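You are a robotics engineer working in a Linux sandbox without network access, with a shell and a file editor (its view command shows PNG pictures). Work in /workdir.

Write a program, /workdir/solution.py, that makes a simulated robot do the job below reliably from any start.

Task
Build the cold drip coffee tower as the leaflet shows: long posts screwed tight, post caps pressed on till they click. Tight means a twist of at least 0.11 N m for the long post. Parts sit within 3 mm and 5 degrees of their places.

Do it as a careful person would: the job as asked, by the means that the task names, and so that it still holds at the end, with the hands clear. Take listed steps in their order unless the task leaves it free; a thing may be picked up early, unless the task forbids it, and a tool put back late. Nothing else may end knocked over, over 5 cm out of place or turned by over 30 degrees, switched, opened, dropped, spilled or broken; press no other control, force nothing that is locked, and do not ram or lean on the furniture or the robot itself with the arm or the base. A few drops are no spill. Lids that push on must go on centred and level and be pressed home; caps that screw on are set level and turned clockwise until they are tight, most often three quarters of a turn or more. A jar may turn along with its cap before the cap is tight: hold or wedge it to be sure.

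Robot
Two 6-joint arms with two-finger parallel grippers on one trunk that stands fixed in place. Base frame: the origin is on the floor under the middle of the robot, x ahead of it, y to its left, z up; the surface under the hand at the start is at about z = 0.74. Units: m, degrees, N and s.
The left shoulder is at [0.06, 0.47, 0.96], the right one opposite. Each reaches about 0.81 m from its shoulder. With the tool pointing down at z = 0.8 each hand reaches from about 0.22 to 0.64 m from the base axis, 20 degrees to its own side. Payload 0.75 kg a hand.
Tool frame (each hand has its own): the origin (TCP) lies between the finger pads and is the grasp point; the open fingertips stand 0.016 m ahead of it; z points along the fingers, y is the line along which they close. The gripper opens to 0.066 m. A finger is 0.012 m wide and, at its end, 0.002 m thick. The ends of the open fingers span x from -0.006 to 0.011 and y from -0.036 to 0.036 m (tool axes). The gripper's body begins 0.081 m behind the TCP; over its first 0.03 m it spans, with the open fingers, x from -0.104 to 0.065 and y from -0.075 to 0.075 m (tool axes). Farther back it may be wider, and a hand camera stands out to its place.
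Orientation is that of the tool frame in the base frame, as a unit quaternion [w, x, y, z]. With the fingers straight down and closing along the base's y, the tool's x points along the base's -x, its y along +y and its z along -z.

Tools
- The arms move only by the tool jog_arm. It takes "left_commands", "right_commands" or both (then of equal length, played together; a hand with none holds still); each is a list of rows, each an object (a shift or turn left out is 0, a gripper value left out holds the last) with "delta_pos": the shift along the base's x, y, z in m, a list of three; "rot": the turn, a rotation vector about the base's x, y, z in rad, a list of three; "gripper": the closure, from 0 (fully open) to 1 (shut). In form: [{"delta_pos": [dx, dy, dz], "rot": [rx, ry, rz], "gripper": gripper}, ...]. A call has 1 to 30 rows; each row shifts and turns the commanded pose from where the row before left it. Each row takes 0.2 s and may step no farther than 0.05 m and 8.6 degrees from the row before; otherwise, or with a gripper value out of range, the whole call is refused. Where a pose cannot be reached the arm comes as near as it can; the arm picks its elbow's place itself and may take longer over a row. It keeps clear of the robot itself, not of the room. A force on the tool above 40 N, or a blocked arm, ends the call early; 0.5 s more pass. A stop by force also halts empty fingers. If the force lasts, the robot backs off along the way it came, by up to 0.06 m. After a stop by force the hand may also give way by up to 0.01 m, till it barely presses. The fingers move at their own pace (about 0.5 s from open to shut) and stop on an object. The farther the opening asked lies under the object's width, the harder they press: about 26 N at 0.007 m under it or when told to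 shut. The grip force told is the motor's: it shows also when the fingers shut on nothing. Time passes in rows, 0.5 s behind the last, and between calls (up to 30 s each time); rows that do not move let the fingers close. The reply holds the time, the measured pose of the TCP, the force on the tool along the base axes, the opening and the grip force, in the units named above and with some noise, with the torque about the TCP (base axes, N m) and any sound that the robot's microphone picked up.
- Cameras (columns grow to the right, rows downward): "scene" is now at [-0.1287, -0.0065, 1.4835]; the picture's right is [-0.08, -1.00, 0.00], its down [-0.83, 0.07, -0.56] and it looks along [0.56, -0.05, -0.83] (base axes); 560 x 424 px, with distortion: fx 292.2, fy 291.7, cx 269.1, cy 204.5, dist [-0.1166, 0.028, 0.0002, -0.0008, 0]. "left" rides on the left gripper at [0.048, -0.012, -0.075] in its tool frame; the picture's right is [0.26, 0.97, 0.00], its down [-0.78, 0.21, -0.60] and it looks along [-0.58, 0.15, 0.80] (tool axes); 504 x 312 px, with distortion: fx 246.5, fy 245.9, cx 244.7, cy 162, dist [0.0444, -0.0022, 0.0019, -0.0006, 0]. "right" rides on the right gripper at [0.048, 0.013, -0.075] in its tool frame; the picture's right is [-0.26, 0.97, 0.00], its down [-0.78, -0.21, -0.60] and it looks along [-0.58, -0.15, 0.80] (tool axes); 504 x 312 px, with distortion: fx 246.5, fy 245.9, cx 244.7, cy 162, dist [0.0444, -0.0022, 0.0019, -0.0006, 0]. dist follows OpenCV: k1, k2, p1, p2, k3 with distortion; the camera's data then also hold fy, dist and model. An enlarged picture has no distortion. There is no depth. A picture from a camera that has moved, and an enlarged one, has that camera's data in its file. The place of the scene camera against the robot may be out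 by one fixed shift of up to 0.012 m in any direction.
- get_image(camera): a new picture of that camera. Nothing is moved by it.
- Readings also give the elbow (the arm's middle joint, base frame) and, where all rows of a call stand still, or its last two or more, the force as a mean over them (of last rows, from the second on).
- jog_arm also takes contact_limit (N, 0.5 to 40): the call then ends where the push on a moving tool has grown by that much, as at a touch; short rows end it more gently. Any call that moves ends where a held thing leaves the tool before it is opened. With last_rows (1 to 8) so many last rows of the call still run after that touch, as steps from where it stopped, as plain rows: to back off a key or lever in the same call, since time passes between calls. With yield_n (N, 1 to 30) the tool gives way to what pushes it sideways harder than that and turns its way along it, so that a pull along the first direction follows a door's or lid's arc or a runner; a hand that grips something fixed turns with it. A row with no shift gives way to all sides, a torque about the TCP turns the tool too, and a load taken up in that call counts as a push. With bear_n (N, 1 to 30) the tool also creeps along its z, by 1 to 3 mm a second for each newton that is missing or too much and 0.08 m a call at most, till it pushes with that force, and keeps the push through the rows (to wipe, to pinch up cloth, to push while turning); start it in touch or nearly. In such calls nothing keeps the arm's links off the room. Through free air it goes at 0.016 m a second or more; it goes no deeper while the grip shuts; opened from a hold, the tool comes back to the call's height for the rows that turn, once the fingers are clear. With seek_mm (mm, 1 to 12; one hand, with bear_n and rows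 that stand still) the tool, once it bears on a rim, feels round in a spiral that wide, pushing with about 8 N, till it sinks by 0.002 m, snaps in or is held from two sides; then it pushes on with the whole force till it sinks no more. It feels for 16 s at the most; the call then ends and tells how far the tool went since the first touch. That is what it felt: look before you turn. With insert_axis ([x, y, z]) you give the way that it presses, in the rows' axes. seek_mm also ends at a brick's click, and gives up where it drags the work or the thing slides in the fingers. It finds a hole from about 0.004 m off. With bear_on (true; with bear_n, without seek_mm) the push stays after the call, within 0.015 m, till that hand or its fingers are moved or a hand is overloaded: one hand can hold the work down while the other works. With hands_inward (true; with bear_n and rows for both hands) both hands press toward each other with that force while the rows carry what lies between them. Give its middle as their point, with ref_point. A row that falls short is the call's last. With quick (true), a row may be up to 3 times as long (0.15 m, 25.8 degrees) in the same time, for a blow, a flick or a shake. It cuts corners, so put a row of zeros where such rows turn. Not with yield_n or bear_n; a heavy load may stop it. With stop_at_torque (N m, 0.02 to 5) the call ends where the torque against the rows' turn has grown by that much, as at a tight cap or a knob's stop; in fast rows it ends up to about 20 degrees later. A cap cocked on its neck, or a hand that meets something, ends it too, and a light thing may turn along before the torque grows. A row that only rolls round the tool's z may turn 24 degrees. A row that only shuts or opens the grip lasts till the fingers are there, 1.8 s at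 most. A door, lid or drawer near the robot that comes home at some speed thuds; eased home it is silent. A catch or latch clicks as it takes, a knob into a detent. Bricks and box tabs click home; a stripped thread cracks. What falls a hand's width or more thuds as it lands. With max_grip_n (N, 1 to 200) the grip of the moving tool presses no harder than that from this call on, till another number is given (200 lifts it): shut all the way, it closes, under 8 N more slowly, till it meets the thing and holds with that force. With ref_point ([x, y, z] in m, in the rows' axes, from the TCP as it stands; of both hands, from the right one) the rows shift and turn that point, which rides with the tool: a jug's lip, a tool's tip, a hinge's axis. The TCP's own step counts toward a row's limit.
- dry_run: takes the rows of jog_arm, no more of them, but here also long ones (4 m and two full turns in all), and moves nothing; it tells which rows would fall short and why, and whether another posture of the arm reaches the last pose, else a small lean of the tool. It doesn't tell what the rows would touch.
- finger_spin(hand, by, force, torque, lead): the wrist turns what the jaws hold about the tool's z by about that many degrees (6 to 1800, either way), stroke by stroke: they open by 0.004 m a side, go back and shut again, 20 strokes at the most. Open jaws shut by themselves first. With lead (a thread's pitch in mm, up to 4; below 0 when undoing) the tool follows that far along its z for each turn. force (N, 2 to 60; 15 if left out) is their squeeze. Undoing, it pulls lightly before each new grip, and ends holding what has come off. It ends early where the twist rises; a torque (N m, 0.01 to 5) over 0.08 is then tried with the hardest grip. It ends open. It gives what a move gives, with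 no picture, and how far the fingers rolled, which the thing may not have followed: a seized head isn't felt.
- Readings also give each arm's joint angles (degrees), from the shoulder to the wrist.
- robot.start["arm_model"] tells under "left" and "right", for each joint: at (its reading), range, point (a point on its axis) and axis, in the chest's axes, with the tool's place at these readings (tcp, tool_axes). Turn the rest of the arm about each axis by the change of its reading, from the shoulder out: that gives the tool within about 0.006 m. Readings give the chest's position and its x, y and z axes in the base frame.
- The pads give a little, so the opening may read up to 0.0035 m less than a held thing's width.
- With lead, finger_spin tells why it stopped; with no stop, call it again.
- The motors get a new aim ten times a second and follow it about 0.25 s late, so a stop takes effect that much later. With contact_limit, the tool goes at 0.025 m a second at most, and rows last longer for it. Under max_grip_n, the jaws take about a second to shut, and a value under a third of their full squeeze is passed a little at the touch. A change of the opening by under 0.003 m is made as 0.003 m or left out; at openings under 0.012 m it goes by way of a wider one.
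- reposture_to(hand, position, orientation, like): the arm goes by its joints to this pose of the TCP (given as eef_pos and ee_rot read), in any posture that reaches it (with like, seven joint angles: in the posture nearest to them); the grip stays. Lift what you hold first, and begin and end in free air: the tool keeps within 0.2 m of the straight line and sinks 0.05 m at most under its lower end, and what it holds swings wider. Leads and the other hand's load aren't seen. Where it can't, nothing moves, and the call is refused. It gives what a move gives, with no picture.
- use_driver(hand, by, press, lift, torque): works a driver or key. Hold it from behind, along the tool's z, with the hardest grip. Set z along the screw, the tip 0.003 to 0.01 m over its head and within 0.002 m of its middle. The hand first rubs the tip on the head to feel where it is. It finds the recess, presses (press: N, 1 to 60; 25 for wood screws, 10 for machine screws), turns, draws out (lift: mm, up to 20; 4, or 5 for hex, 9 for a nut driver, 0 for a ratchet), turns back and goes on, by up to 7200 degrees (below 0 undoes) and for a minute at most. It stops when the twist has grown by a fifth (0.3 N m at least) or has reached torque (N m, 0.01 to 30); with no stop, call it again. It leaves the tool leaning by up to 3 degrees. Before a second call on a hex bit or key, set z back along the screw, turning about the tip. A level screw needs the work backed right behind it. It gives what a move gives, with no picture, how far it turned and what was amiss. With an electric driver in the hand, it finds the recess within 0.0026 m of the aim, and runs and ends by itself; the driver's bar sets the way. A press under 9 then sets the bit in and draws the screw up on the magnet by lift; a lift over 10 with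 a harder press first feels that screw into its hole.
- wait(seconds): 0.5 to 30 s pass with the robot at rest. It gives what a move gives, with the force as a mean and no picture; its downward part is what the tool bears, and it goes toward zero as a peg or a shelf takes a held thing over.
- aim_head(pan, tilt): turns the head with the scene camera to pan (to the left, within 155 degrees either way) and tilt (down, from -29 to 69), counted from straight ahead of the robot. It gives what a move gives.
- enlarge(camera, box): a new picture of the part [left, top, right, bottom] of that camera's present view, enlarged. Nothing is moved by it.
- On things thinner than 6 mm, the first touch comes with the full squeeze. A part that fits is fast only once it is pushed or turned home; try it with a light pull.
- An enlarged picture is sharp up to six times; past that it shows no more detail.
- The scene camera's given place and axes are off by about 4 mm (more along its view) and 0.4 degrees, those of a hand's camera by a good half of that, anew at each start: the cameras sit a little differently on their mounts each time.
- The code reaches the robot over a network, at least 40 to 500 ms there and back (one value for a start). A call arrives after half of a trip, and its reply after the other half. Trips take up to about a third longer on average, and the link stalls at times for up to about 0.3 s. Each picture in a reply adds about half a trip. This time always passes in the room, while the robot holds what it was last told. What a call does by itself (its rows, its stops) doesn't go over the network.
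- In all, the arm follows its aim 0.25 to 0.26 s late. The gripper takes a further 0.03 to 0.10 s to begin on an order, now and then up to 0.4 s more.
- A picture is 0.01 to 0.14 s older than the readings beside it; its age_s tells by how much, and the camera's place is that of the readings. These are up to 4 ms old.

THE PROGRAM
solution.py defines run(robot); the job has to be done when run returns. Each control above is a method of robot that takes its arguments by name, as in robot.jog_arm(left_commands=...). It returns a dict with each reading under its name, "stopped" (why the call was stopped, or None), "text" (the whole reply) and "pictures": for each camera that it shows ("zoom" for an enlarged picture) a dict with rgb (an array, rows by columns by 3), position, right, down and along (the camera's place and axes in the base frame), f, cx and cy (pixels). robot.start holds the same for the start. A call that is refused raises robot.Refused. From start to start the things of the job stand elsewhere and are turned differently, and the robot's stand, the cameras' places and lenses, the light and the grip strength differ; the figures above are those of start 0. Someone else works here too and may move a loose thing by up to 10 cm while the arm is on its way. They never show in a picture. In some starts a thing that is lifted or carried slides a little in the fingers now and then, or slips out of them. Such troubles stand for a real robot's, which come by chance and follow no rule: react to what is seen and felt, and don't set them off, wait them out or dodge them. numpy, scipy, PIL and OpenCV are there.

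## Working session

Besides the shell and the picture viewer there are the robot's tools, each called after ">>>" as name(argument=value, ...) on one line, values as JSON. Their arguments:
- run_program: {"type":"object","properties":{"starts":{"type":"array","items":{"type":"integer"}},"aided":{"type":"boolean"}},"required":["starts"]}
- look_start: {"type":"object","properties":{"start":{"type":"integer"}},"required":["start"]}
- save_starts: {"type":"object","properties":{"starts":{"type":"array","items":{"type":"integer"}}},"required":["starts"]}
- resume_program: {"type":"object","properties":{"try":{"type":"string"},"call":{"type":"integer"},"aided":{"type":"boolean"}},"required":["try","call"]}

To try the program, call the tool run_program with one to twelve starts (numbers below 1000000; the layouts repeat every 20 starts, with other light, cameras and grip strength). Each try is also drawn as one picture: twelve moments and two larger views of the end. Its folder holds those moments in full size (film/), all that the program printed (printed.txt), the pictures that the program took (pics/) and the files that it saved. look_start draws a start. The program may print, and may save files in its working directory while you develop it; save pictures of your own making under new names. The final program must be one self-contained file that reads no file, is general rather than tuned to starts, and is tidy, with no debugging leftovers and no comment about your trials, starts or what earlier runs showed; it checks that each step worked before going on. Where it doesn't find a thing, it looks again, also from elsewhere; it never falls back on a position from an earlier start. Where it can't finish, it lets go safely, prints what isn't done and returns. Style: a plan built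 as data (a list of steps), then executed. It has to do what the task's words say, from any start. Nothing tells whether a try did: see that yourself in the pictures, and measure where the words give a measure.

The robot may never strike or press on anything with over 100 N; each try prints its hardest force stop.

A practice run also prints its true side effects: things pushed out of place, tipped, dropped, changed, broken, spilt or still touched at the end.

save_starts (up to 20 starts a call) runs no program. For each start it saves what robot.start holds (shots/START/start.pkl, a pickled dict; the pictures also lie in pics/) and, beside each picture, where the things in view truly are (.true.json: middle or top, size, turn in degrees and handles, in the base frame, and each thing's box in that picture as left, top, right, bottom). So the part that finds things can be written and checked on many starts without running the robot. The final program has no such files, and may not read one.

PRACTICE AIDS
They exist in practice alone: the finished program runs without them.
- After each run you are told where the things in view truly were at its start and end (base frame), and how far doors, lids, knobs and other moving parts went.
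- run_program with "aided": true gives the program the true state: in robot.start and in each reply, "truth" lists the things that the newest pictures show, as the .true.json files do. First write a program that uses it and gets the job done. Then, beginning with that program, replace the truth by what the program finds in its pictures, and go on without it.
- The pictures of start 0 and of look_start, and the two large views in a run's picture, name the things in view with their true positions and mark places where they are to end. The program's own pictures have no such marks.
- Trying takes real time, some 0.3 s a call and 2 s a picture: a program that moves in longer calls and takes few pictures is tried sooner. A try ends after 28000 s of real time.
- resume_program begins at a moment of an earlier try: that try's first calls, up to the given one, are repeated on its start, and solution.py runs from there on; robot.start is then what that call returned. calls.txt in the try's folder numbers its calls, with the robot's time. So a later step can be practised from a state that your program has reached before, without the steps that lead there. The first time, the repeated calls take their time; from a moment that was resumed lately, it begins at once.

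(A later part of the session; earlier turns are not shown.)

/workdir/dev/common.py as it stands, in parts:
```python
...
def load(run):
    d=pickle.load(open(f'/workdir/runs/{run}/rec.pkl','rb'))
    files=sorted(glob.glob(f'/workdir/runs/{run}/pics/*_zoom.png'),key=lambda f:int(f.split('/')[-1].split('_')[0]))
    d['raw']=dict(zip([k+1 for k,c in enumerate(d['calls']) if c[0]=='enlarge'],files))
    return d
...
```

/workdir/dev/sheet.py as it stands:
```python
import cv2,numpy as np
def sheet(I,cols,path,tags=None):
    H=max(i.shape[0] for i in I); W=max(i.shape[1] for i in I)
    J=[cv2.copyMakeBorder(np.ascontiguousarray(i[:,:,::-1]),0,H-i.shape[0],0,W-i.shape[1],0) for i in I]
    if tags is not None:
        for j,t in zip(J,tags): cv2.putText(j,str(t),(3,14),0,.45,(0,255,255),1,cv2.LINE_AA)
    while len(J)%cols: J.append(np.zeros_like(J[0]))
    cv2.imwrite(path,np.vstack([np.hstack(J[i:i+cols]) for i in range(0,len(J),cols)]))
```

```bash
cd /workdir; cat src/j_plan.py; cat dev/mk.sh dev/x0.py dev/devtools.py
```

```text
# ---------------------------------------------------------------- the job

UPRIGHT_REACH = 0.578
ATTEMPTS = 6
ELBOW_ROOM = Shape(5, rings=[(0, 70, 5)], tubes=[(0, 0, 70, 0, 5)])


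@dataclass(frozen=True)
class Seat:
    """The place of a part of this kind on the named parts of the tower.

    In millimetres from the foot of what carries it: entry is the height of its foot as it begins to go in,
    rest the height at which it comes to rest, home the height once it is made fast, x its place along the base.
    """
    kind: str
    onto: tuple
    entry: float
    rest: float
    home: float = None
    x: float = 0

    def pose(self, poses, height):
        mouths = [apply(poses[name], np.array([self.x, 0, self.entry]) * MM) for name in self.onto]
        along = mouths[0] - mouths[-1] if len(mouths) > 1 else poses["base"][:3, 0]
        return pose(np.mean(mouths, axis=0) - UP * (self.entry - height) * MM, UP * np.arctan2(along[1], along[0]))


SEATS = {
    "first long post": Seat("long post", ("base",), 34, 25.5, home=22, x=POST_X),
    "second long post": Seat("long post", ("base",), 34, 25.5, home=22, x=-POST_X),
    "carafe": Seat("carafe", ("base",), 22, 17),
    "lower shelf": Seat("shelf", ("first long post", "second long post"), 117, 90),
    "filter cup": Seat("filter cup", ("lower shelf",), 12, -8),
    "stem filter": Seat("stem filter", ("filter cup",), 56, 4.5),
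    "first short post": Seat("short post", ("first long post",), 117, 102),
    "second short post": Seat("short post", ("second long post",), 117, 102),
    "upper shelf": Seat("shelf", ("first short post", "second short post"), 92, 70),
    "first cap": Seat("cap", ("first short post",), 92, 84, home=82),
    "second cap": Seat("cap", ("second short post",), 92, 84, home=82),
    "water cup": Seat("water cup", ("upper shelf",), 12, -8),
    "lid": Seat("lid", ("water cup",), 72, 65),
}


class Job:
    """How far the tower has got, and the means to keep track of the parts and to get out of trouble."""

    def __init__(self, robot):
        self.rig = Rig(robot)
        self.world = self.rig.world
        self.boards = [self.world.add("mat"), self.world.add("leaflet")]
        self.base = self.world.add("base")
        self.kit = [self.world.add(seat.kind) for seat in SEATS.values()]
        self.tower, self.done, self.shunned, self.clicks_before = {"base": self.base}, [], [], {}
        self.calibrated = self.fresh = False

    def loose(self, kind=None):
        return [part for part in self.kit if part.known and part not in self.tower.values() and kind in (None, part.kind)]

    def poses(self):
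        """The pose of each part of the finished tower."""
        poses = {"base": self.world.where(self.base)}
        for name, seat in SEATS.items():
            poses[name] = self.world.where(self.tower[name]) if name in self.tower else seat.pose(poses, seat.rest)
        return poses

    def open_seats(self, part):
        """The poses in the tower into which a lost part may have dropped."""
        poses = self.poses()
        return [poses[name] for name, seat in SEATS.items() if seat.kind == part.kind and name not in self.tower
                and all(support in self.tower for support in seat.onto)]

    def survey(self, needed=None):
        """Brings the places of all parts up to date, unless nothing has been touched since the last time."""
        if not self.fresh:
            self.empty_hands()
            self.look_over()
        if not self.base.found:
            raise Setback("the base is not in sight")
        lost = [part for part in self.kit if not part.found]
        if not self.calibrated:
            for side in SIDES:
                calibrate(self.rig, side, self.base)
            sweep(self.rig, lost, self.open_seats)
            for post in self.loose("long post") + self.loose("short post"):
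                self.world.restart(self.world.add("peg"), self.world.where(post), spread(0, 0))
            self.calibrated = True
        if needed and not self.loose(needed):
            sweep(self.rig, [part for part in lost if part.kind == needed][:1], self.open_seats)
            if not self.loose(needed):
                raise Setback(f"no {needed} is in sight")
        self.fresh = True

    def look_over(self):
        """Checks every part in a picture from the head, and searches it for those that are not where they were."""
        rig, world = self.rig, self.world
        for side in SIDES:
            rig.park(side)
        world.loosen(world.table, spread(0, (0.4, 0.4, 0)))
        if not all(board.found for board in self.boards):
            plain = rig.take("scene")
            for board in self.boards:
                if not board.found:
                    find_board(world, plain, board)
        if not self.boards[0].found:
            raise Setback("the mat is not in sight")
        area = apply(world.where(self.boards[0]), MAT_AREA)
        picture = rig.overview(area)
        fit = observe(world, picture, [board for board in self.boards if board.found]).get(self.boards[1])
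        if fit and fit.support < 0.3:
            find_board(world, rig.take("scene"), self.boards[1])
        parts = sorted([self.base] + self.kit, key=lambda part: -part.shape.size)
        for part in parts:
            fit = observe(world, picture, [part]).get(part) if part.known else None
            if fit and not fit.good and part.carrier is world.table:
                trace("DOUBT", part.kind, fit.support, fit.count)
                part.found = find(world, picture, part, area) or not fit.bad
            elif not part.found:
                find(world, picture, part, area, hints=self.open_seats(part))
        for name in reversed(list(self.tower)[1:]):
            self.check_place(picture, name)
        for part, fallen in product(parts, (False, True)):
            if not part.found:
                find(world, picture, part, area, fallen, self.open_seats(part))
        trace("look", rig, picture, [])
        trace("SURVEY", self)

    def check_place(self, picture, name):
        """Strikes a part from the tower, with the steps that put it there, if the picture shows that it is gone."""
        world, part = self.world, self.tower[name]
        for slack in (0, spread(3, 2.5)):
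            world.loosen(part, slack)
            fit = observe(world, picture, [part]).get(part)
            if fit is None or not fit.bad:
                return
            trace("DOUBT", name, fit.support, fit.count)
        if not any(name in SEATS[other].onto for other in list(self.tower)[1:]):
            del self.tower[name]
            self.done = [step for step in self.done if step.name != name]
            part.found = False

    def in_the_way(self, shape, where):
        """The loose parts that a thing of this shape would meet at this pose or on its way down to it."""
        return [part for part in self.loose() if any(
            shape.distance(apply(inverse(shifted(where, UP * rise)) @ self.world.where(part), part.shape.skin())).min() < 4 * MM
            for rise in (0, 0.015, 0.03))]

    def future(self, part):
        """The last seat for a part of this kind, and the (shape, pose) of what is yet to be built before it."""
        poses, names = self.poses(), [name for name in SEATS if name not in self.tower]
        last = max(k for k, name in enumerate(names) if SEATS[name].kind == part.kind)
        return names[last], [(SHAPES[SEATS[name].kind], poses[name]) for name in names[:last]]

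    def leg_for(self, part, name, later=None):
        rise = (SEATS[name].entry - SEATS[name].rest + 20) * MM
        return plan_leg(self.world, part, self.poses()[name], rise, self.shunned, later)

    def leg_aside(self, part, keep_clear=()):
        name, later = self.future(part)
        return self.leg_for(part, name, later + list(keep_clear))

    def boxed_in(self, part):
        """Whether the tower will stand in the hand's way by the time that this part is needed."""
        where, obstacles = above_floor(self.world, part), Obstacles(self.world, self.loose(), self.future(part)[1])
        return (norm((where - self.world.where(self.base))[:2, 3]) < 0.2 and tilt(where) < 0.3 and
                not any(best_stance(obstacles, side, part.shape, where, grasp, LIFT)[0] < 7
                        for side, grasp in grips_for(part.shape) if grasp[2, 2] < -0.7))

    def next_leg(self, name):
        """The next carry towards filling this seat. It may first have to put another part aside."""
        kind, goal = SEATS[name].kind, self.poses()[name]
        blocking = self.in_the_way(SHAPES[kind], goal)
        wanted = [part for part in blocking if part.kind == kind] or self.loose(kind)
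        for part in self.loose():
            if part.kind != kind and (part in blocking or self.boxed_in(part)) and (leg := self.leg_aside(part)):
                return leg
        legs = list(filter(None, [self.leg_for(part, name) for part in wanted]))
        if legs:
            return min(legs, key=lambda leg: leg.cost)
        around = ELBOW_ROOM, pose(self.world.where(wanted[0])[:3, 3])
        for part in self.in_the_way(*around):
            if part is not wanted[0] and (leg := self.leg_aside(part, [around])):
                return leg
        raise Setback(f"there is no way to carry the {kind}")

    def take_up(self, leg):
        """Picks up the part for this carry, and sets it down again if the carry ends on the mat."""
        trace("LEG", self, leg)
        self.fresh = False
        self.shunned.append(leg)
        pick_up(self.rig, leg.side, leg.part, leg.grasp)
        trace("picked", to_twist(inverse(leg.part.local) @ inverse(leg.grasp)) / U, self.world.gap[leg.side], truth_of(self.rig, leg.part))
        if leg.relay:
            set_down(self.rig, leg.side, leg.part, leg.end)
            self.shunned.pop()

    def seated(self, name, part, height):
        """If the part sits in this seat as closely as the task asks, it is entered in the tower."""
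        seat, world = SEATS[name], self.world
        wanted, support = seat.pose(self.poses(), height), self.tower[seat.onto[0]]
        off = inverse(wanted) @ world.where(part)
        turn = np.arctan2(off[1, 0], off[0, 0])
        askew = part.shape.slab and abs(np.sin(turn)) > 0.07
        trace("SEATED?", name, off[:3, 3] / MM, round(tilt(off) / DEG, 1), truth_of(self.rig, part))
        if askew or norm(off[:2, 3]) > 3 * MM or abs(off[2, 3]) > 3 * MM or tilt(off) > 5 * DEG:
            return False
        world.hand_over(part, support)
        world.tie(part, support, inverse(world.where(support)) @ wanted @ about(2, turn),
                  spread((0.7, 0.7, 90), (0.5, 0.5, 1.5)))
        self.tower[name] = part
        return True

    def empty_hands(self):
        for side in SIDES:
            if part := self.world.held_by(side):
                leg = self.leg_aside(part)
                if leg is None:
                    raise Setback(f"there is no room to put the {part.kind} down")
                set_down(self.rig, side, part, leg.end)

    def recover(self):
        """After a setback: lets go of what is not carried, and draws the hands back from where they were."""
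        rig, world = self.rig, self.world
        self.fresh = False
        for side in SIDES:
            relax(rig, side)
            part = world.held_by(side)
            if part and not holds(rig, side, part):
                world.hand_over(part, world.table)
                part.found, part = False, None
            if part is None:
                rig.set_fingers(side, min(max(world.gap[side] + 14 * MM, 0.03), FULL_OPENING))
            hand = world.where(side)
            if Obstacles(world).room_for(hand[None], hand_points(world.gap[side]))[0] < 0.035:
                with suppress(Setback):
                    away = UP * LIFT if part else -hand[:3, 2] * 0.07
                    rig.slide(side, forward(side, within_reach(side, shifted(hand, away)))[0], step=5 * MM)


def bring_near(job, name, limit=UPRIGHT_REACH + 10 * MM):
    """Draws the base along until a hand that points straight down can reach the place of this long post."""
    world = job.world
    for _ in range(6):
        job.survey()
        stud = world.where(job.base) @ pose(np.array([SEATS[name].x, 0, SEATS[name].home]) * MM)
        side = nearest_arm(stud[:3, 3])
        way = (SHOULDER[side] - stud[:3, 3]) * [1, 1, 0]
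        if norm(way) < limit:
            return
        shift = way * (1 - UPRIGHT_REACH / norm(way))
        swept = [(job.base.shape, shifted(world.where(job.base), shift * share)) for share in (0.5, 1, 1.3)]
        legs = filter(None, (job.leg_aside(part, swept) for thing in swept for part in job.in_the_way(*thing)))
        if leg := next(legs, None):
            job.take_up(leg)
            continue
        handle = job.tower.get(name, job.base)
        piece = (SHAPES["peg"], stud) if handle is job.base else (handle.shape, shifted(stud, -UP * 0.035))
        job.fresh = False
        drag(job.rig, side, job.base, handle, grasp_among(world, side, handle, *piece, LEANS[2:5]), shift)
    raise Setback("the base does not come within reach")


def put_on(job, name):
    """Fetches a part and lowers it into its seat."""
    rig, seat = job.rig, SEATS[name]
    for _ in range(7):
        job.survey(seat.kind)
        if any(support not in job.tower for support in seat.onto):
            raise Setback("the tower has lost a part")
        if any(job.seated(name, part, seat.rest) for part in job.loose(seat.kind)):
            return
        leg = job.next_leg(name)
        job.clicks_before[name] = rig.clicks
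        job.take_up(leg)
        if not leg.relay:
            break
    else:
        raise Setback(f"the {seat.kind} does not get to where it can be used")
    part, supports = leg.part, [job.base] + [job.tower[support] for support in seat.onto if support != "base"]
    turn = inverse(job.poses()[name]) @ leg.end
    lower_into(rig, leg.side, part, lambda: job.poses()[name] @ turn, (seat.entry - seat.rest) * MM, supports)
    let_go(rig, leg.side, part, supports[-1])
    if rig.sees(leg.side, part, supports, both=True) is False or not job.seated(name, part, seat.rest):
        job.world.hand_over(part, job.world.table)
        raise Setback(f"the {seat.kind} does not sit in its place")


def screw_tight(job, name):
    post = job.tower[name]
    place = job.world.where(post)[:3, 3]
    if norm((place - SHOULDER[nearest_arm(place)])[:2]) > UPRIGHT_REACH + 19 * MM:
        bring_near(job, name)
    job.fresh = False
    screw_in(job.rig, post, job.base)
    if not job.seated(name, post, SEATS[name].home):
        raise Setback("the post is stiff, but not down on the base")


def press_home(job, name):
    cap = job.tower[name]
    job.fresh = False
    if job.rig.clicks == job.clicks_before.setdefault(name, job.rig.clicks):
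        side = press_on(job.rig, cap, (4, 7, 10, 13, 16, 18, 20, 22, 24, 26))
        job.rig.sees(side, cap, [job.base, cap.carrier], both=True)
    if job.rig.clicks == job.clicks_before[name] or not job.seated(name, cap, SEATS[name].home):
        raise Setback("the cap has not clicked home")


def inspect(job, _):
    """With the hands clear, checks that every part is still in its place."""
    job.fresh = False
    job.survey()
    if len(job.tower) <= len(SEATS):
        raise Setback("the tower has lost a part")


class Step(NamedTuple):
    action: Callable
    name: str

    def __str__(self):
        return f"{self.action.__name__.replace('_', ' ')}: {self.name}"


PLAN = [
    Step(bring_near, "first long post"),
    Step(put_on, "first long post"),
    Step(screw_tight, "first long post"),
    Step(bring_near, "second long post"),
    Step(put_on, "second long post"),
    Step(screw_tight, "second long post"),
    Step(put_on, "carafe"),
    Step(put_on, "lower shelf"),
    Step(put_on, "filter cup"),
    Step(put_on, "stem filter"),
    Step(put_on, "first short post"),
    Step(put_on, "second short post"),
    Step(put_on, "upper shelf"),
    Step(put_on, "first cap"),
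    Step(press_home, "first cap"),
    Step(put_on, "second cap"),
    Step(press_home, "second cap"),
    Step(put_on, "water cup"),
    Step(put_on, "lid"),
    Step(inspect, "tower"),
]


def run(robot):
    job, setbacks = Job(robot), Counter()
    while to_do := [step for step in PLAN if step not in job.done]:
        step = to_do[0]
        trace("STEP", job, step)
        try:
            if setbacks[step]:
                job.survey()
            if step == next(step for step in PLAN if step not in job.done):
                step.action(job, step.name)
                job.done.append(step)
        except (Setback, robot.Refused) as setback:
            print(f"{step}: {setback}")
            trace("SETBACK", step, setback)
            setbacks[step] += 1
            job.recover()
            if setbacks[step] == ATTEMPTS:
                break
    for wind_up in (job.empty_hands, *[partial(job.rig.park, side) for side in SIDES]):
        with suppress(Setback):
            wind_up()
    print("Not done: " + "; ".join(map(str, to_do)) if to_do else "The tower is built.")
#!/bin/sh
# usage: mk.sh experiment.py
cd /workdir; cat src/[a-y]_*.py "$@" dev/devtools.py > solution.py; python3 -m py_compile solution.py


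# ======== dev only
import pickle, time, threading, os, sys, traceback, types
np.set_printoptions(precision=2,suppress=True,linewidth=220)
KIND={'drip tower base':'base','small carafe':'carafe','tower shelf':'shelf','wooden lid':'lid','post cap':'cap','grey drying mat':'mat','coffee tower leaflet':'leaflet'}
U=np.repeat([DEG,MM],3)
_L=[]; _REC=[]; _OFF=[0]
os.makedirs('ov',exist_ok=True); os.makedirs('ck',exist_ok=True)
_LOG=open('log.txt','w',buffering=1)
def _n(): return len(_CALLS)+_OFF[0]
def log(*a): print('[%d %.0f]'%(_n(),_T[0]),*a,file=_LOG)
_CALLS=[]; _T=[0]
class _P(pickle.Pickler):
    def persistent_id(s,o):
        if isinstance(o,Spy): return 'robot'
        if isinstance(o,(type,types.FunctionType)) and _G.get(o.__name__) is o: return o.__name__
class _Q(pickle.Unpickler):
    def persistent_load(s,n): return s.robot if n=='robot' else _G[n]
def trace(what,*a):
    if what=='fit': _L.append(a[1:])
    elif what in('tint','board'): pass
    elif what=='look':
        rig,pic,subj=a; w=rig.world
        im=np.clip(pic.rgb,0,255).astype(np.uint8); big=im.shape[1]>600
        if big: cv2.imwrite('ov/%03d_raw.png'%_n(),im[:,:,::-1])
        last=list({id(x[0]):x for x in _L if x[0].found}.values()) if big or len(_L)>20 else list(_L)
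        for part,fit,bl,mv in last:
            for x,y in visible_outline(pic,part.shape,fit.where,bl).pixels: cv2.circle(im,(int(x*16),int(y*16)),10,(0,255,0) if fit.good else (255,0,0),-1,cv2.LINE_AA,4)
        cv2.imwrite('ov/%03d.jpg'%_n(),im[:,:,::-1],[cv2.IMWRITE_JPEG_QUALITY,85])
        log('look',pic.camera,int(pic.focal),' '.join('%s%s%s:%.2f/%d/%.1f'%('MOVED ' if mv else '' if f.good else '!','*' if p in subj else '',p.kind.replace(' ','')[:6],f.support,f.count,f.surprise) for p,f,bl,mv in last))
        _REC.append(dict(call=_n(),camera=pic.camera,given=pic.given,focal=pic.focal,centre=pic.centre,joints=dict(w.joints),reading=dict(w.reading),gap=dict(w.gap),cam=w.camera(pic)[0],ways={h:rig.ways[h].copy() for h in SIDES},
            parts=[(p.kind,w.where(p),p.carrier if p.carrier in SIDES else None) for p in w.parts],fits=[(w.parts.index(p) if p in w.parts else -1,f.where,f.support,f.count,f.good) for p,f,bl,mv in last]))
        _L.clear()
    elif what=='follow':
        rig,side,path=a; r=rig.world.reading[side]; q=joints_for(side,r); want=forward(side,path[-1])[0]
        log('  move',side,len(path),'q',np.round(q/DEG).astype(int),'dq',(q-path[-1])/DEG,'dp',np.round((r-want)[:3,3]/MM,1),'w',''.join('-0+'[int(v)+1] for v in rig.ways[side]),'F',np.round(rig.reply[side+'_wrist_force']).astype(int),rig.reply['stopped'] or '')
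    elif what=='SURVEY':
        job=a[0]; w=job.world
        log('SURVEY lost',[p.kind for p in w.stock if not p.found],'tower',len(job.tower),' | '.join('%s %s'%(p.kind[:7],np.round(apply(w.where(p),p.shape.middle)/MM).astype(int))+(' t%d'%(tilt(w.where(p))/DEG) if tilt(w.where(p))>.06 else '') for p in [job.base]+job.kit if p.found and (p is job.base or p not in job.tower.values())))
    elif what=='LEG':
        job,leg=a; w=job.world; t=w.where(leg.part)@leg.grasp; e=leg.end@leg.grasp
        log('LEG',leg.part.kind,leg.side,'RELAY' if leg.relay else '','cost %.1f'%leg.cost,'grasp lean %.0f'%(np.arccos(np.clip(-leg.grasp[2,2],-1,1))/DEG),'from',np.round(w.where(leg.part)[:3,3]/MM),np.round(joints_for(leg.side,t)/DEG),'to',np.round(leg.end[:3,3]/MM),np.round(joints_for(leg.side,e)/DEG))
    elif what=='STEP':
        job,step=a; log('STEP',step,'cpu %.0f'%time.process_time())
        with open('ck/%d.pkl'%_n(),'wb') as f:
            reply=job.rig.reply; job.rig.reply={k:v for k,v in reply.items() if k!='pictures'}
            lenses=job.rig.lenses; job.rig.lenses={c:{k:v for k,v in d.items() if k!='rgb'} for c,d in lenses.items()}
            _P(f).dump(job); job.rig.reply=reply; job.rig.lenses=lenses
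        if str(step)==_G.get('STOP_AT'): raise SystemExit
    else: log(what,*a)
class Spy:
    def __init__(s,r): s._r=r; s.start=r.start; s.Refused=r.Refused; s.truth=r.start.get('truth')
    def __getattr__(s,n):
        f=getattr(s._r,n)
        def g(**k):
            r=f(**k); _T[0]=r.get('time_s',_T[0])
            if r.get('truth'): s.truth=r['truth']
            _CALLS.append((n,k,{a:b for a,b in r.items() if a!='pictures'}))
            if n not in('jog_arm','enlarge','get_image') or r.get('stopped') or 'heard' in r or len(k)>1 and n=='jog_arm': log('CALL',n,{a:b for a,b in k.items() if 'commands' not in a},' | '.join(l for l in r['text'].split('\n') if not l.startswith(('left_','right_','chest','head pan','time_s','truth'))))
            return r
        return g
def truth_of(rig,part):
    c=apply(rig.world.where(part),part.shape.middle)
    ts=[t for t in (rig.robot.truth or []) if KIND.get(t['name'],t['name'])==part.kind and 'centre' in t]
    if not ts: return None
    t=min(ts,key=lambda t:norm(c-t['centre'])); return '%s true %s tilt %s yaw %s est-true %s tilt %.1f'%(part.kind,t['centre'],t.get('tilt'),t.get('yaw'),np.round((c-t['centre'])/MM,1),tilt(rig.world.where(part))/DEG)
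def calib(w):
    for h in SIDES: log(h,w.state[w.arm_error[h]]/DEG,'cam',w.state[w.camera_error[h]]/U,'+-',np.sqrt(np.diag(w.cov))[w.camera_error[h]]/U)
    log('scene',w.state[w.camera_error['scene']]/U,'table',to_twist(w.table.local)/U)
_G=globals(); _run=run; _init=Job.__init__
if _G.get('CKPT'):
    def _resume(job,robot):
        import io,base64,zlib
        q=_Q(io.BytesIO(zlib.decompress(base64.b64decode(CKPT)))); q.robot=robot; job.__dict__.update(q.load().__dict__); _OFF[0]=CKCALL
        log('resumed; pose differences',[np.round((read_pose(robot.start,h)-job.world.reading[h])[:3,3]/MM,1) for h in SIDES] if 'left_eef_pos' in robot.start else list(robot.start))
    Job.__init__=_resume
def run(robot):
    def dump(): pickle.dump(dict(calls=_CALLS,rec=_REC,off=_OFF[0]),open('rec.pkl','wb'))
    def bark():
        print('WATCHDOG',flush=True)
        for f in sys._current_frames().values(): traceback.print_stack(f,file=sys.stdout)
        sys.stdout.flush(); dump(); os._exit(3)
    cv2.setNumThreads(1)
    t=threading.Timer(int(_G.get('DOG',6000)),bark); t.daemon=True; t.start(); t0=time.time()
    try: _run(Spy(robot))
    except SystemExit: pass
    except Exception: traceback.print_exc(file=_LOG); print(traceback.format_exc()[-600:])
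    finally: t.cancel(); dump(); log('end real %.0f cpu %.0f'%(time.time()-t0,time.process_time()))
```

```bash
cd /workdir; cat dev/hough.py dev/zoom.py dev/common.py; ls runs | tail -20; grep -n "stem" runs/015_start0/log.txt | head -40
```

```text
from common import *
V=pickle.load(open('views.pkl','rb')); I=[]
def unpack(v,k):
    sc,f,foc,cen,cam,W,others,hand=v
    pic=Picture('left',cv2.imread(f)[:,:,::-1].copy(),cam,foc,cen)
    return pic,inverse(cam)@W,blockers_among([(b,hand@m) for b,m in finger_blocks(.066)]+[(SHAPES[a],b) for a,b in others],cam,SHAPES[k],W)
if __name__=='__main__':
  for k in sys.argv[1:]:
    S=SHAPES[k]; rs=np.arange(0,S.radius/MM+4,.125); zs=np.arange(-4,S.height+4,.125); acc=np.zeros((3,len(zs),len(rs))); R,Z=np.meshgrid(rs*MM,zs*MM)
    for v in sorted(V[k],key=lambda v:-v[0])[:70]:
        pic,wh,bl=unpack(v,k); eye=inverse(wh)[:3,3]; az=np.arctan2(eye[1],eye[0])
        if len(visible_outline(pic,S,wh,bl).points)<.9*len(visible_outline(pic,S,wh).points): continue
        g=cv2.GaussianBlur(pic.rgb.astype(np.float32),(0,0),.5); G=np.sqrt((cv2.Sobel(g,-1,1,0)**2+cv2.Sobel(g,-1,0,1)**2).sum(2))/8/np.sqrt(g.mean(2)+15); G=np.minimum(G,2).astype(np.float32)
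        for c,As in enumerate(([-1,1],[-.8,-.4,0,.4,.8],[2.4,2.8,3.14,-2.8,-2.4])):
            for a in As:
                A=az+(a*np.arccos(R/norm(eye[:2])) if c==0 else a); px=pic.pixels(apply(wh,np.stack([R*np.cos(A),R*np.sin(A),Z],-1))).astype(np.float32)
                acc[c]+=cv2.remap(G,px,None,cv2.INTER_CUBIC)/len(As)
    im=np.hstack([np.repeat(np.clip(a/a.max()*255,0,255).astype(np.uint8)[::-1,:,None],3,2) for a in acc])
    for c in range(3):
        for _,r,z in S.rings: cv2.circle(im,(int(c*len(rs)+r*8),int(len(zs)-1-(z+4)*8)),2,(255,0,0),-1)
    I.append(im)
  H=max(i.shape[0] for i in I); cv2.imwrite('/workdir/pics/a.png',np.hstack([cv2.copyMakeBorder(i,H-i.shape[0],0,0,6,0) for i in I])[:,:,::-1])
from common import *
def crop(run,call,kind,pad=25,size=520):
    d=load(run); r=[r for r in d['rec'] if r['call']==call][0]; pic=picture_of(d,r)
    hs=[(k,W) for k,W,c in r['parts'] if c] or [(k,W) for k,W,c in r['parts'] if k==kind]
    k,W=hs[0]; px=pic.pixels(apply(inverse(r['cam'])@W,SHAPES[k].skin()[:24] if kind=='foot' else SHAPES[k].skin()))
    c=(px.min(0)+px.max(0))/2; half=np.ptp(px,axis=0).max()/2+pad; s=size/2/half
    M=np.array([[s,0,size/2-s*c[0]],[0,s,size/2-s*c[1]]]); im=cv2.warpAffine(pic.rgb,M,(size,size),flags=cv2.INTER_CUBIC)
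    for k,W,_ in r['parts']:
        if SHAPES[k].tint:
            for p in visible_outline(pic,SHAPES[k],inverse(r['cam'])@W).pixels: cv2.circle(im,tuple(np.round(M@np.r_[p,1]).astype(int).tolist()),1,(0,255,0),-1)
    return im
if __name__=='__main__':
    I=[crop(sys.argv[1],int(c),sys.argv[2]) for c in sys.argv[3:]]
    sheet(I,3,'/workdir/pics/a.png',sys.argv[3:])
import sys,pickle,time,glob,json; sys.path.insert(0,'/workdir/dev')
from sheet import sheet
for _f in sorted(glob.glob('/workdir/src/[a-y]_*.py')): exec(compile(open(_f).read(),_f,'exec'))
from scipy.spatial.transform import Rotation as Ro
np.set_printoptions(precision=2,suppress=True,linewidth=220)
KIND={'drip tower base':'base','small carafe':'carafe','tower shelf':'shelf','wooden lid':'lid','post cap':'cap','grey drying mat':'mat','coffee tower leaflet':'leaflet'}
def rpose(r,h):
    w,x,y,z=r[h+'_ee_rot']; m=pose(r[h+'_eef_pos']); m[:3,:3]=Ro.from_quat([x,y,z,w]).as_matrix(); return m
def rj(r,h): return np.radians(np.array(r[h+'_joint angles'])[[0,1,3,4,5,6]])*([-1,1,1,-1,1,-1] if h=='left' else 1)
L=[]
def trace(what,*a):
    if what=="fit": L.append(a[1:])
def draw(pic,L):
    im=pic.rgb.copy(); im[pic.covered>0]//=2
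    for part,fit,ok in L:
        for x,y in visible_outline(pic,part.shape,fit.where)[0]: cv2.circle(im,(int(x*16),int(y*16)),12,(0,255,0) if ok else (255,0,0),-1,cv2.LINE_AA,4)
    return im
U=np.repeat([DEG,MM],3)
def load(run):
    d=pickle.load(open(f'/workdir/runs/{run}/rec.pkl','rb'))
    files=sorted(glob.glob(f'/workdir/runs/{run}/pics/*_zoom.png'),key=lambda f:int(f.split('/')[-1].split('_')[0]))
    d['raw']=dict(zip([k+1 for k,c in enumerate(d['calls']) if c[0]=='enlarge'],files))
    return d
def picture_of(d,r): return Picture(r['camera'],cv2.imread(d['raw'][r['call']])[:,:,::-1].copy(),r['given'],r['focal'],r['centre'])
def world_from(r):
    w=World()
    for h in SIDES: w.note_arm(h,r['reading'][h],r['joints'][h],r['gap'][h])
    for k,W,c in r['parts']:
        p=w.add(k); w.restart(p,W,spread(.1,.1))
        if c: w.hand_over(p,c)
    return w
def overview(run):
    d=pickle.load(open(f'/workdir/runs/{run}/overview.pkl','rb'))
    return Picture('scene',np.load(f'/workdir/runs/{run}/overview.npy').astype(np.float32),*d['over']),Picture('scene',*d['plain']),d
013_start5
013_start6
013_start7
013_start8
013_start9
014_start0
014_start2
014_start3
014_start5
014_start7
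014_start8
015_start0
015_start1
015_start2
015_start4
015_start6
015_start9
016_start0
016_start1
016_start6
5:[13 10] look scene 1400 mat:0.88/140/1.1 leafle:0.95/52/2.0 base:0.95/260/2.4 shelf:1.00/236/0.6 shelf:0.99/224/1.5 longpo:0.97/97/1.1 longpo:0.95/98/0.9 shortp:0.94/98/1.1 shortp:0.93/98/0.8 waterc:0.89/163/1.1 carafe:0.91/142/1.5 filter:0.98/179/1.8 stemfi:0.86/169/0.4 lid:0.80/196/0.9 cap:0.96/80/1.8 cap:0.92/82/1.1
6:[13 10] SURVEY lost [] tower 1 base [419 -19 766] | long po [477 211 807] | long po [475 151 807] | carafe [277 163 781] | shelf [410 360 755] t4 | filter  [376 223 776] | stem fi [259 273 779] | short p [ 465 -251  794] | short p [ 466 -191  794] | shelf [ 330 -380  756] | cap [508 -28 757] | cap [291  91 758] | water c [ 391 -173  784] | lid [ 328 -262  762]
58:[74 154] look scene 1400 mat:0.94/128/0.5 leafle:1.00/49/2.7 base:0.96/260/0.8 shelf:1.00/236/0.1 shelf:0.99/224/0.3 longpo:0.93/97/0.9 longpo:0.97/98/0.8 shortp:0.94/98/0.8 shortp:0.96/80/0.8 waterc:0.88/163/1.0 carafe:0.92/142/1.2 filter:0.98/178/0.4 stemfi:0.87/169/0.3 lid:0.85/196/0.9 cap:0.92/81/0.9 cap:0.90/82/1.1
59:[74 154] SURVEY lost [] tower 1 base [421 -13 765] | long po [479 216 805] | long po [477 156 805] | carafe [279 168 781] | shelf [412 365 753] t4 | filter  [378 229 776] | stem fi [261 278 779] | short p [ 465 -245  795] | short p [ 467 -185  794] | shelf [ 332 -375  756] | cap [273 -52 758] | cap [293  96 757] | water c [ 392 -167  785] | lid [ 329 -257  763]
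136:[178 340] look scene 1400 mat:0.95/128/0.4 leafle:0.96/49/1.5 base:0.99/221/0.4 shelf:1.00/236/0.1 shelf:0.99/224/0.3 longpo:0.94/97/0.8 longpo:0.92/84/0.8 shortp:0.96/98/0.8 shortp:0.98/80/1.1 waterc:0.86/163/0.8 carafe:0.94/142/1.2 filter:0.96/179/0.3 stemfi:0.86/169/0.1 lid:0.87/196/0.8 cap:0.92/81/1.2 cap:0.89/82/1.1
137:[178 340] SURVEY lost [] tower 2 base [420 -10 765] | long po [478 216 806] | carafe [279 168 781] | shelf [412 365 753] t4 | filter  [378 228 776] | stem fi [261 278 779] | short p [ 465 -245  795] | short p [ 467 -185  795] | shelf [ 331 -375  756] | cap [273 -52 758] | cap [293  96 758] | water c [ 392 -167  785] | lid [ 329 -257  764]
216:[283 532] look scene 1400 mat:0.94/128/0.3 leafle:1.00/48/2.1 base:1.00/182/0.5 shelf:1.00/236/0.6 shelf:0.98/224/0.6 longpo:0.94/85/0.6 longpo:0.94/84/0.8 shortp:0.96/98/0.8 shortp:0.94/81/0.9 waterc:0.88/163/0.9 carafe:0.92/142/1.1 filter:0.95/178/0.3 stemfi:0.85/169/0.2 lid:0.85/196/0.8 cap:0.92/81/1.0 cap:0.94/82/1.0
217:[283 532] SURVEY lost [] tower 3 base [416 -11 765] | carafe [279 168 781] | shelf [413 365 752] t4 | filter  [378 228 776] | stem fi [261 278 779] | short p [ 465 -245  795] | short p [ 467 -185  794] | shelf [ 331 -375  756] | cap [273 -51 758] | cap [293  96 757] | water c [ 392 -167  785] | lid [ 329 -256  763]
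252:[323 597] look scene 1400 mat:0.93/127/0.3 leafle:1.00/48/1.8 base:1.00/141/0.3 shelf:1.00/236/0.5 shelf:0.99/224/0.2 longpo:0.94/85/0.4 longpo:0.94/84/0.8 shortp:0.95/98/0.7 shortp:0.95/80/0.9 waterc:0.88/163/1.0 carafe:0.88/118/0.5 filter:0.96/179/0.3 stemfi:0.86/169/0.1 lid:0.88/196/0.6 cap:0.91/81/1.0 cap:0.94/82/0.9
253:[323 597] SURVEY lost [] tower 4 base [416 -10 765] | shelf [412 366 753] t4 | filter  [377 229 776] | stem fi [261 279 779] | short p [ 465 -245  795] | short p [ 467 -184  794] | shelf [ 331 -374  756] | cap [273 -51 758] | cap [293  97 757] | water c [ 392 -166  785] | lid [ 329 -256  763]
295:[367 668] look scene 1400 mat:0.96/124/0.3 leafle:1.00/34/1.6 base:1.00/126/0.1 shelf:1.00/236/0.5 shelf:0.99/217/0.5 longpo:0.91/47/0.3 longpo:0.93/46/1.0 shortp:0.94/98/0.8 shortp:0.94/81/1.0 waterc:0.87/163/0.9 carafe:0.89/79/0.6 filter:0.95/179/0.3 stemfi:0.87/169/0.3 lid:0.85/196/0.7 cap:0.92/81/1.0 cap:0.94/82/1.0
296:[367 668] SURVEY lost [] tower 5 base [416 -10 765] | shelf [412 367 753] t4 | filter  [378 230 776] | stem fi [261 280 779] | short p [ 465 -244  794] | short p [ 467 -184  794] | cap [273 -50 758] | cap [293  98 757] | water c [ 392 -165  785] | lid [ 329 -255  763]
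333:[400 729] STEP put on: stem filter cpu 55
335:[409 736] look scene 1400 mat:0.92/124/0.3 leafle:0.86/34/2.5 base:1.00/126/0.3 shelf:1.00/236/0.4 shelf:0.99/138/0.6 longpo:0.98/47/0.5 longpo:0.93/46/1.1 shortp:0.94/98/0.8 shortp:0.93/81/0.9 waterc:0.87/163/1.0 carafe:0.85/60/0.4 filter:0.96/128/0.6 stemfi:0.84/169/0.2 lid:0.87/196/0.7 cap:0.90/81/1.0 cap:0.94/82/1.0
336:[409 736] SURVEY lost [] tower 6 base [416 -10 765] | shelf [412 367 753] t4 | stem fi [261 280 779] | short p [ 465 -244  794] | short p [ 466 -184  794] | cap [272 -50 758] | cap [293  98 757] | water c [ 391 -166  785] | lid [ 329 -255  763]
337:[409 736] SEATED? stem filter [ 290.88  154.96 -109.49] 1.1 stem filter true [0.255, 0.281, 0.779] tilt 0 yaw 75.0 est-true [ 6.  -1.5 -0.4] tilt 1.1
338:[409 736] LEG stem filter left  cost 4.7 grasp lean 20 from [261. 280. 748.] [-30.   5. 142. -36.  32. 106.] to [416. -11. 857.] [-53.  38.  61.  -3.  61.   8.]
340:[412 750] look left 443 *stemfi:0.84/167/2.3
343:[415 755] look left 372 *stemfi:0.87/165/2.1
345:[418 759] look left 357 *stemfi:0.80/118/0.2
348:[421 764] look left 437 MOVED *stemfi:0.89/117/1.1
349:[422 764] look scene 1667 *stemfi:0.82/110/2.0
350:[422 764] picked [ 1.46 -0.01  0.08 -0.48  0.08 -3.03] 0.0125 stem filter true [0.255, 0.282, 0.815] tilt 1 yaw 75.0 est-true [ 5.8 -1.4  0.1] tilt 1.5
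352:[424 770] look left 380 shelf:1.00/44/2.2 longpo:0.94/34/0.8 shortp:0.89/18/1.0 MOVED waterc:0.93/98/1.2 *filter:0.89/34/1.1 *stemfi:0.85/119/2.1
353:[425 770] look scene 1287 *base:1.00/126/0.3 *filter:0.97/105/0.5 *stemfi:0.81/99/1.1
355:[427 774] look left 376 shelf:0.98/45/2.2 longpo:0.94/35/0.7 waterc:0.92/80/0.7 *filter:0.99/88/1.2 *stemfi:0.94/120/0.7
356:[428 774] look scene 1275 *base:1.00/126/0.5 *filter:0.96/115/0.5 *stemfi:0.80/99/1.3
370:[440 798] look left 393 shelf:0.92/53/1.2 waterc:0.79/57/1.0 *filter:0.96/132/1.2 *stemfi:0.98/96/0.6
371:[441 798] look scene 1289 *base:1.00/126/0.3 *filter:0.96/118/0.8 *stemfi:0.92/86/1.5
372:[441 798] SEATED? stem filter [-0.46 -1.01 -0.08] 0.7 stem filter true [0.414, -0.007, 0.887] tilt 0 yaw 121.0 est-true [ 3.3 -4.7  1.2] tilt 0.7
375:[450 805] look scene 1400 mat:0.94/124/0.3 leafle:0.94/34/1.9 base:1.00/126/0.2 shelf:1.00/236/0.4 shelf:1.00/137/0.6 longpo:0.98/47/0.6 longpo:0.96/47/0.7 shortp:0.94/98/0.8 shortp:0.91/81/1.0 waterc:0.88/163/0.8 carafe:0.85/60/0.6 filter:0.97/124/0.7 stemfi:0.92/86/0.5 lid:0.86/196/0.7 cap:0.92/81/0.9 cap:0.95/82/1.0
414:[491 870] look scene 1400 mat:0.93/125/0.3 leafle:1.00/34/1.2 base:1.00/126/0.3 shelf:1.00/236/0.3 shelf:1.00/130/1.5 longpo:1.00/46/0.8 shortp:0.87/85/1.1 shortp:0.90/81/1.0 waterc:0.87/163/0.9 carafe:0.85/60/0.5 filter:0.97/124/1.1 stemfi:0.90/86/0.9 lid:0.86/196/0.7 cap:0.90/81/1.1 cap:0.94/82/1.0
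454:[533 934] look scene 1400 mat:0.93/126/0.2 leafle:1.00/34/1.2 base:1.00/129/0.2 shelf:1.00/236/0.2 shelf:1.00/121/1.2 shortp:0.89/85/1.0 shortp:0.80/84/0.5 waterc:0.86/163/0.7 carafe:0.84/60/0.5 filter:0.96/124/0.9 stemfi:0.91/88/0.9 lid:0.83/196/0.8 cap:0.98/81/1.1 cap:0.95/82/1.1
471:[549 972] look left 250 filter:0.92/146/1.5 stemfi:0.75/97/1.4 MOVED *shelf:0.92/138/3.4
474:[552 975] look left 250 filter:0.94/139/1.3 stemfi:0.83/96/1.3 *shelf:0.96/140/0.4
488:[565 997] look left 264 *shelf:0.98/163/1.6 *shortp:0.93/30/2.2 filter:0.92/79/2.0 stemfi:0.86/95/1.0
493:[575 1003] look scene 1400 mat:0.93/130/0.2 leafle:0.91/35/1.3 base:1.00/128/0.3 shelf:0.98/213/0.5 shelf:0.99/121/1.1 shortp:0.88/42/1.6 shortp:0.84/41/0.8 waterc:0.85/163/0.7 carafe:0.86/60/0.4 filter:0.96/80/1.0 stemfi:0.97/36/1.0 lid:0.84/196/0.7 cap:0.98/81/1.1 cap:0.93/82/1.1
549:[634 1098] look scene 1400 mat:0.95/130/0.2 leafle:1.00/34/1.0 base:1.00/127/0.2 shelf:0.99/208/1.5 shelf:1.00/121/0.5 shortp:0.83/41/1.3 waterc:0.84/163/0.9 carafe:0.85/60/0.5 filter:0.98/80/1.0 stemfi:1.00/36/0.6 lid:0.83/196/0.7 cap:0.87/62/1.0 cap:0.94/82/1.1
601:[689 1186] look scene 1400 mat:0.95/130/0.2 leafle:1.00/34/0.9 base:1.00/126/0.2 shelf:0.99/207/1.7 shelf:1.00/121/0.5 waterc:0.84/163/0.8 carafe:0.86/60/0.6 filter:0.98/80/0.9 stemfi:1.00/36/0.7 lid:0.83/196/0.8 cap:0.92/64/1.0 cap:0.95/62/0.8
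643:[732 1265] look scene 1400 mat:0.94/130/0.2 leafle:1.00/34/0.8 base:1.00/127/0.3 shelf:0.99/126/2.3 shelf:1.00/121/2.2 waterc:0.91/102/0.9 carafe:0.86/60/1.5 filter:0.93/80/4.3 stemfi:0.94/34/4.0 lid:0.85/196/0.7 cap:0.88/68/0.8 cap:0.95/62/0.8
```

```bash
cd /workdir; python3 - <<'E'
import json,glob
for f in sorted(glob.glob('shots/0/pics/*scene*.true.json'))[:1]:
    d=json.load(open(f))
    for t in (d if isinstance(d,list) else d.get('things',d)):
        print(t)
E
```

```text
{'name': 'drip tower base', 'centre': [0.418, -0.008, 0.765], 'size': [0.21, 0.116, 0.034], 'yaw': -91.0, 'tilt': 0, 'foot_top_z': [0.748, 0.782], 'box': [222, 170, 293, 207]}
{'name': 'small carafe', 'centre': [0.274, 0.172, 0.781], 'size': [0.056, 0.056, 0.066], 'yaw': -13.0, 'tilt': 0, 'foot_top_z': [0.748, 0.814], 'box': [181, 215, 207, 244]}
{'name': 'short post', 'centre': [0.465, -0.179, 0.794], 'size': [0.02, 0.02, 0.092], 'yaw': -91.0, 'tilt': 0, 'foot_top_z': [0.748, 0.84], 'box': [306, 155, 315, 173]}
{'name': 'tower shelf', 'centre': [0.406, 0.37, 0.753], 'size': [0.176, 0.056, 0.012], 'yaw': 125.0, 'tilt': 5, 'foot_top_z': [0.74, 0.767], 'box': [106, 180, 163, 224]}
{'name': 'short post', 'centre': [0.464, -0.239, 0.794], 'size': [0.02, 0.02, 0.092], 'yaw': -91.0, 'tilt': 0, 'foot_top_z': [0.748, 0.84], 'box': [324, 154, 334, 177]}
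{'name': 'tower shelf', 'centre': [0.332, -0.369, 0.754], 'size': [0.176, 0.056, 0.012], 'yaw': -39.0, 'tilt': 0, 'foot_top_z': [0.748, 0.76], 'box': [358, 181, 397, 231]}
{'name': 'filter cup', 'centre': [0.372, 0.233, 0.776], 'size': [0.052, 0.052, 0.056], 'yaw': -91.0, 'tilt': 0, 'foot_top_z': [0.748, 0.804], 'box': [164, 190, 185, 214]}
{'name': 'stem filter', 'centre': [0.255, 0.281, 0.779], 'size': [0.032, 0.032, 0.062], 'yaw': 75.0, 'tilt': 0, 'foot_top_z': [0.748, 0.81], 'box': [148, 232, 163, 249]}
{'name': 'water cup', 'centre': [0.39, -0.161, 0.784], 'size': [0.052, 0.052, 0.072], 'yaw': -20.0, 'tilt': 0, 'foot_top_z': [0.748, 0.82], 'box': [300, 173, 319, 200]}
{'name': 'wooden lid', 'centre': [0.329, -0.251, 0.762], 'size': [0.054, 0.054, 0.028], 'yaw': -91.0, 'tilt': 0, 'foot_top_z': [0.748, 0.776], 'box': [332, 200, 350, 216]}
{'name': 'long post', 'centre': [0.471, 0.161, 0.806], 'size': [0.02, 0.02, 0.117], 'yaw': -91.0, 'tilt': 0, 'foot_top_z': [0.748, 0.865], 'box': [194, 155, 207, 184]}
{'name': 'post cap', 'centre': [0.506, -0.016, 0.757], 'size': [0.02, 0.02, 0.019], 'yaw': 38.0, 'tilt': 0, 'foot_top_z': [0.748, 0.767], 'box': [255, 164, 261, 172]}
{'name': 'long post', 'centre': [0.472, 0.221, 0.806], 'size': [0.02, 0.02, 0.117], 'yaw': -91.0, 'tilt': 0, 'foot_top_z': [0.748, 0.865], 'box': [173, 157, 188, 185]}
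{'name': 'post cap', 'centre': [0.289, 0.1, 0.757], 'size': [0.02, 0.02, 0.019], 'yaw': -165.0, 'tilt': 0, 'foot_top_z': [0.748, 0.767], 'box': [218, 224, 225, 233]}
{'name': 'grey drying mat', 'centre': [0.373, -0.007, 0.749], 'size': [0.74, 0.276, 0.019], 'yaw': -91.0, 'tilt': 0, 'foot_top_z': [0.74, 0.759], 'box': [128, 164, 388, 252]}
{'name': 'coffee tower leaflet', 'centre': [0.634, 0.022, 0.873], 'size': [0.42, 0.193, 0.265], 'yaw': -90.0, 'tilt': 0, 'foot_top_z': [0.74, 1.005], 'box': [166, 66, 310, 168]}
```

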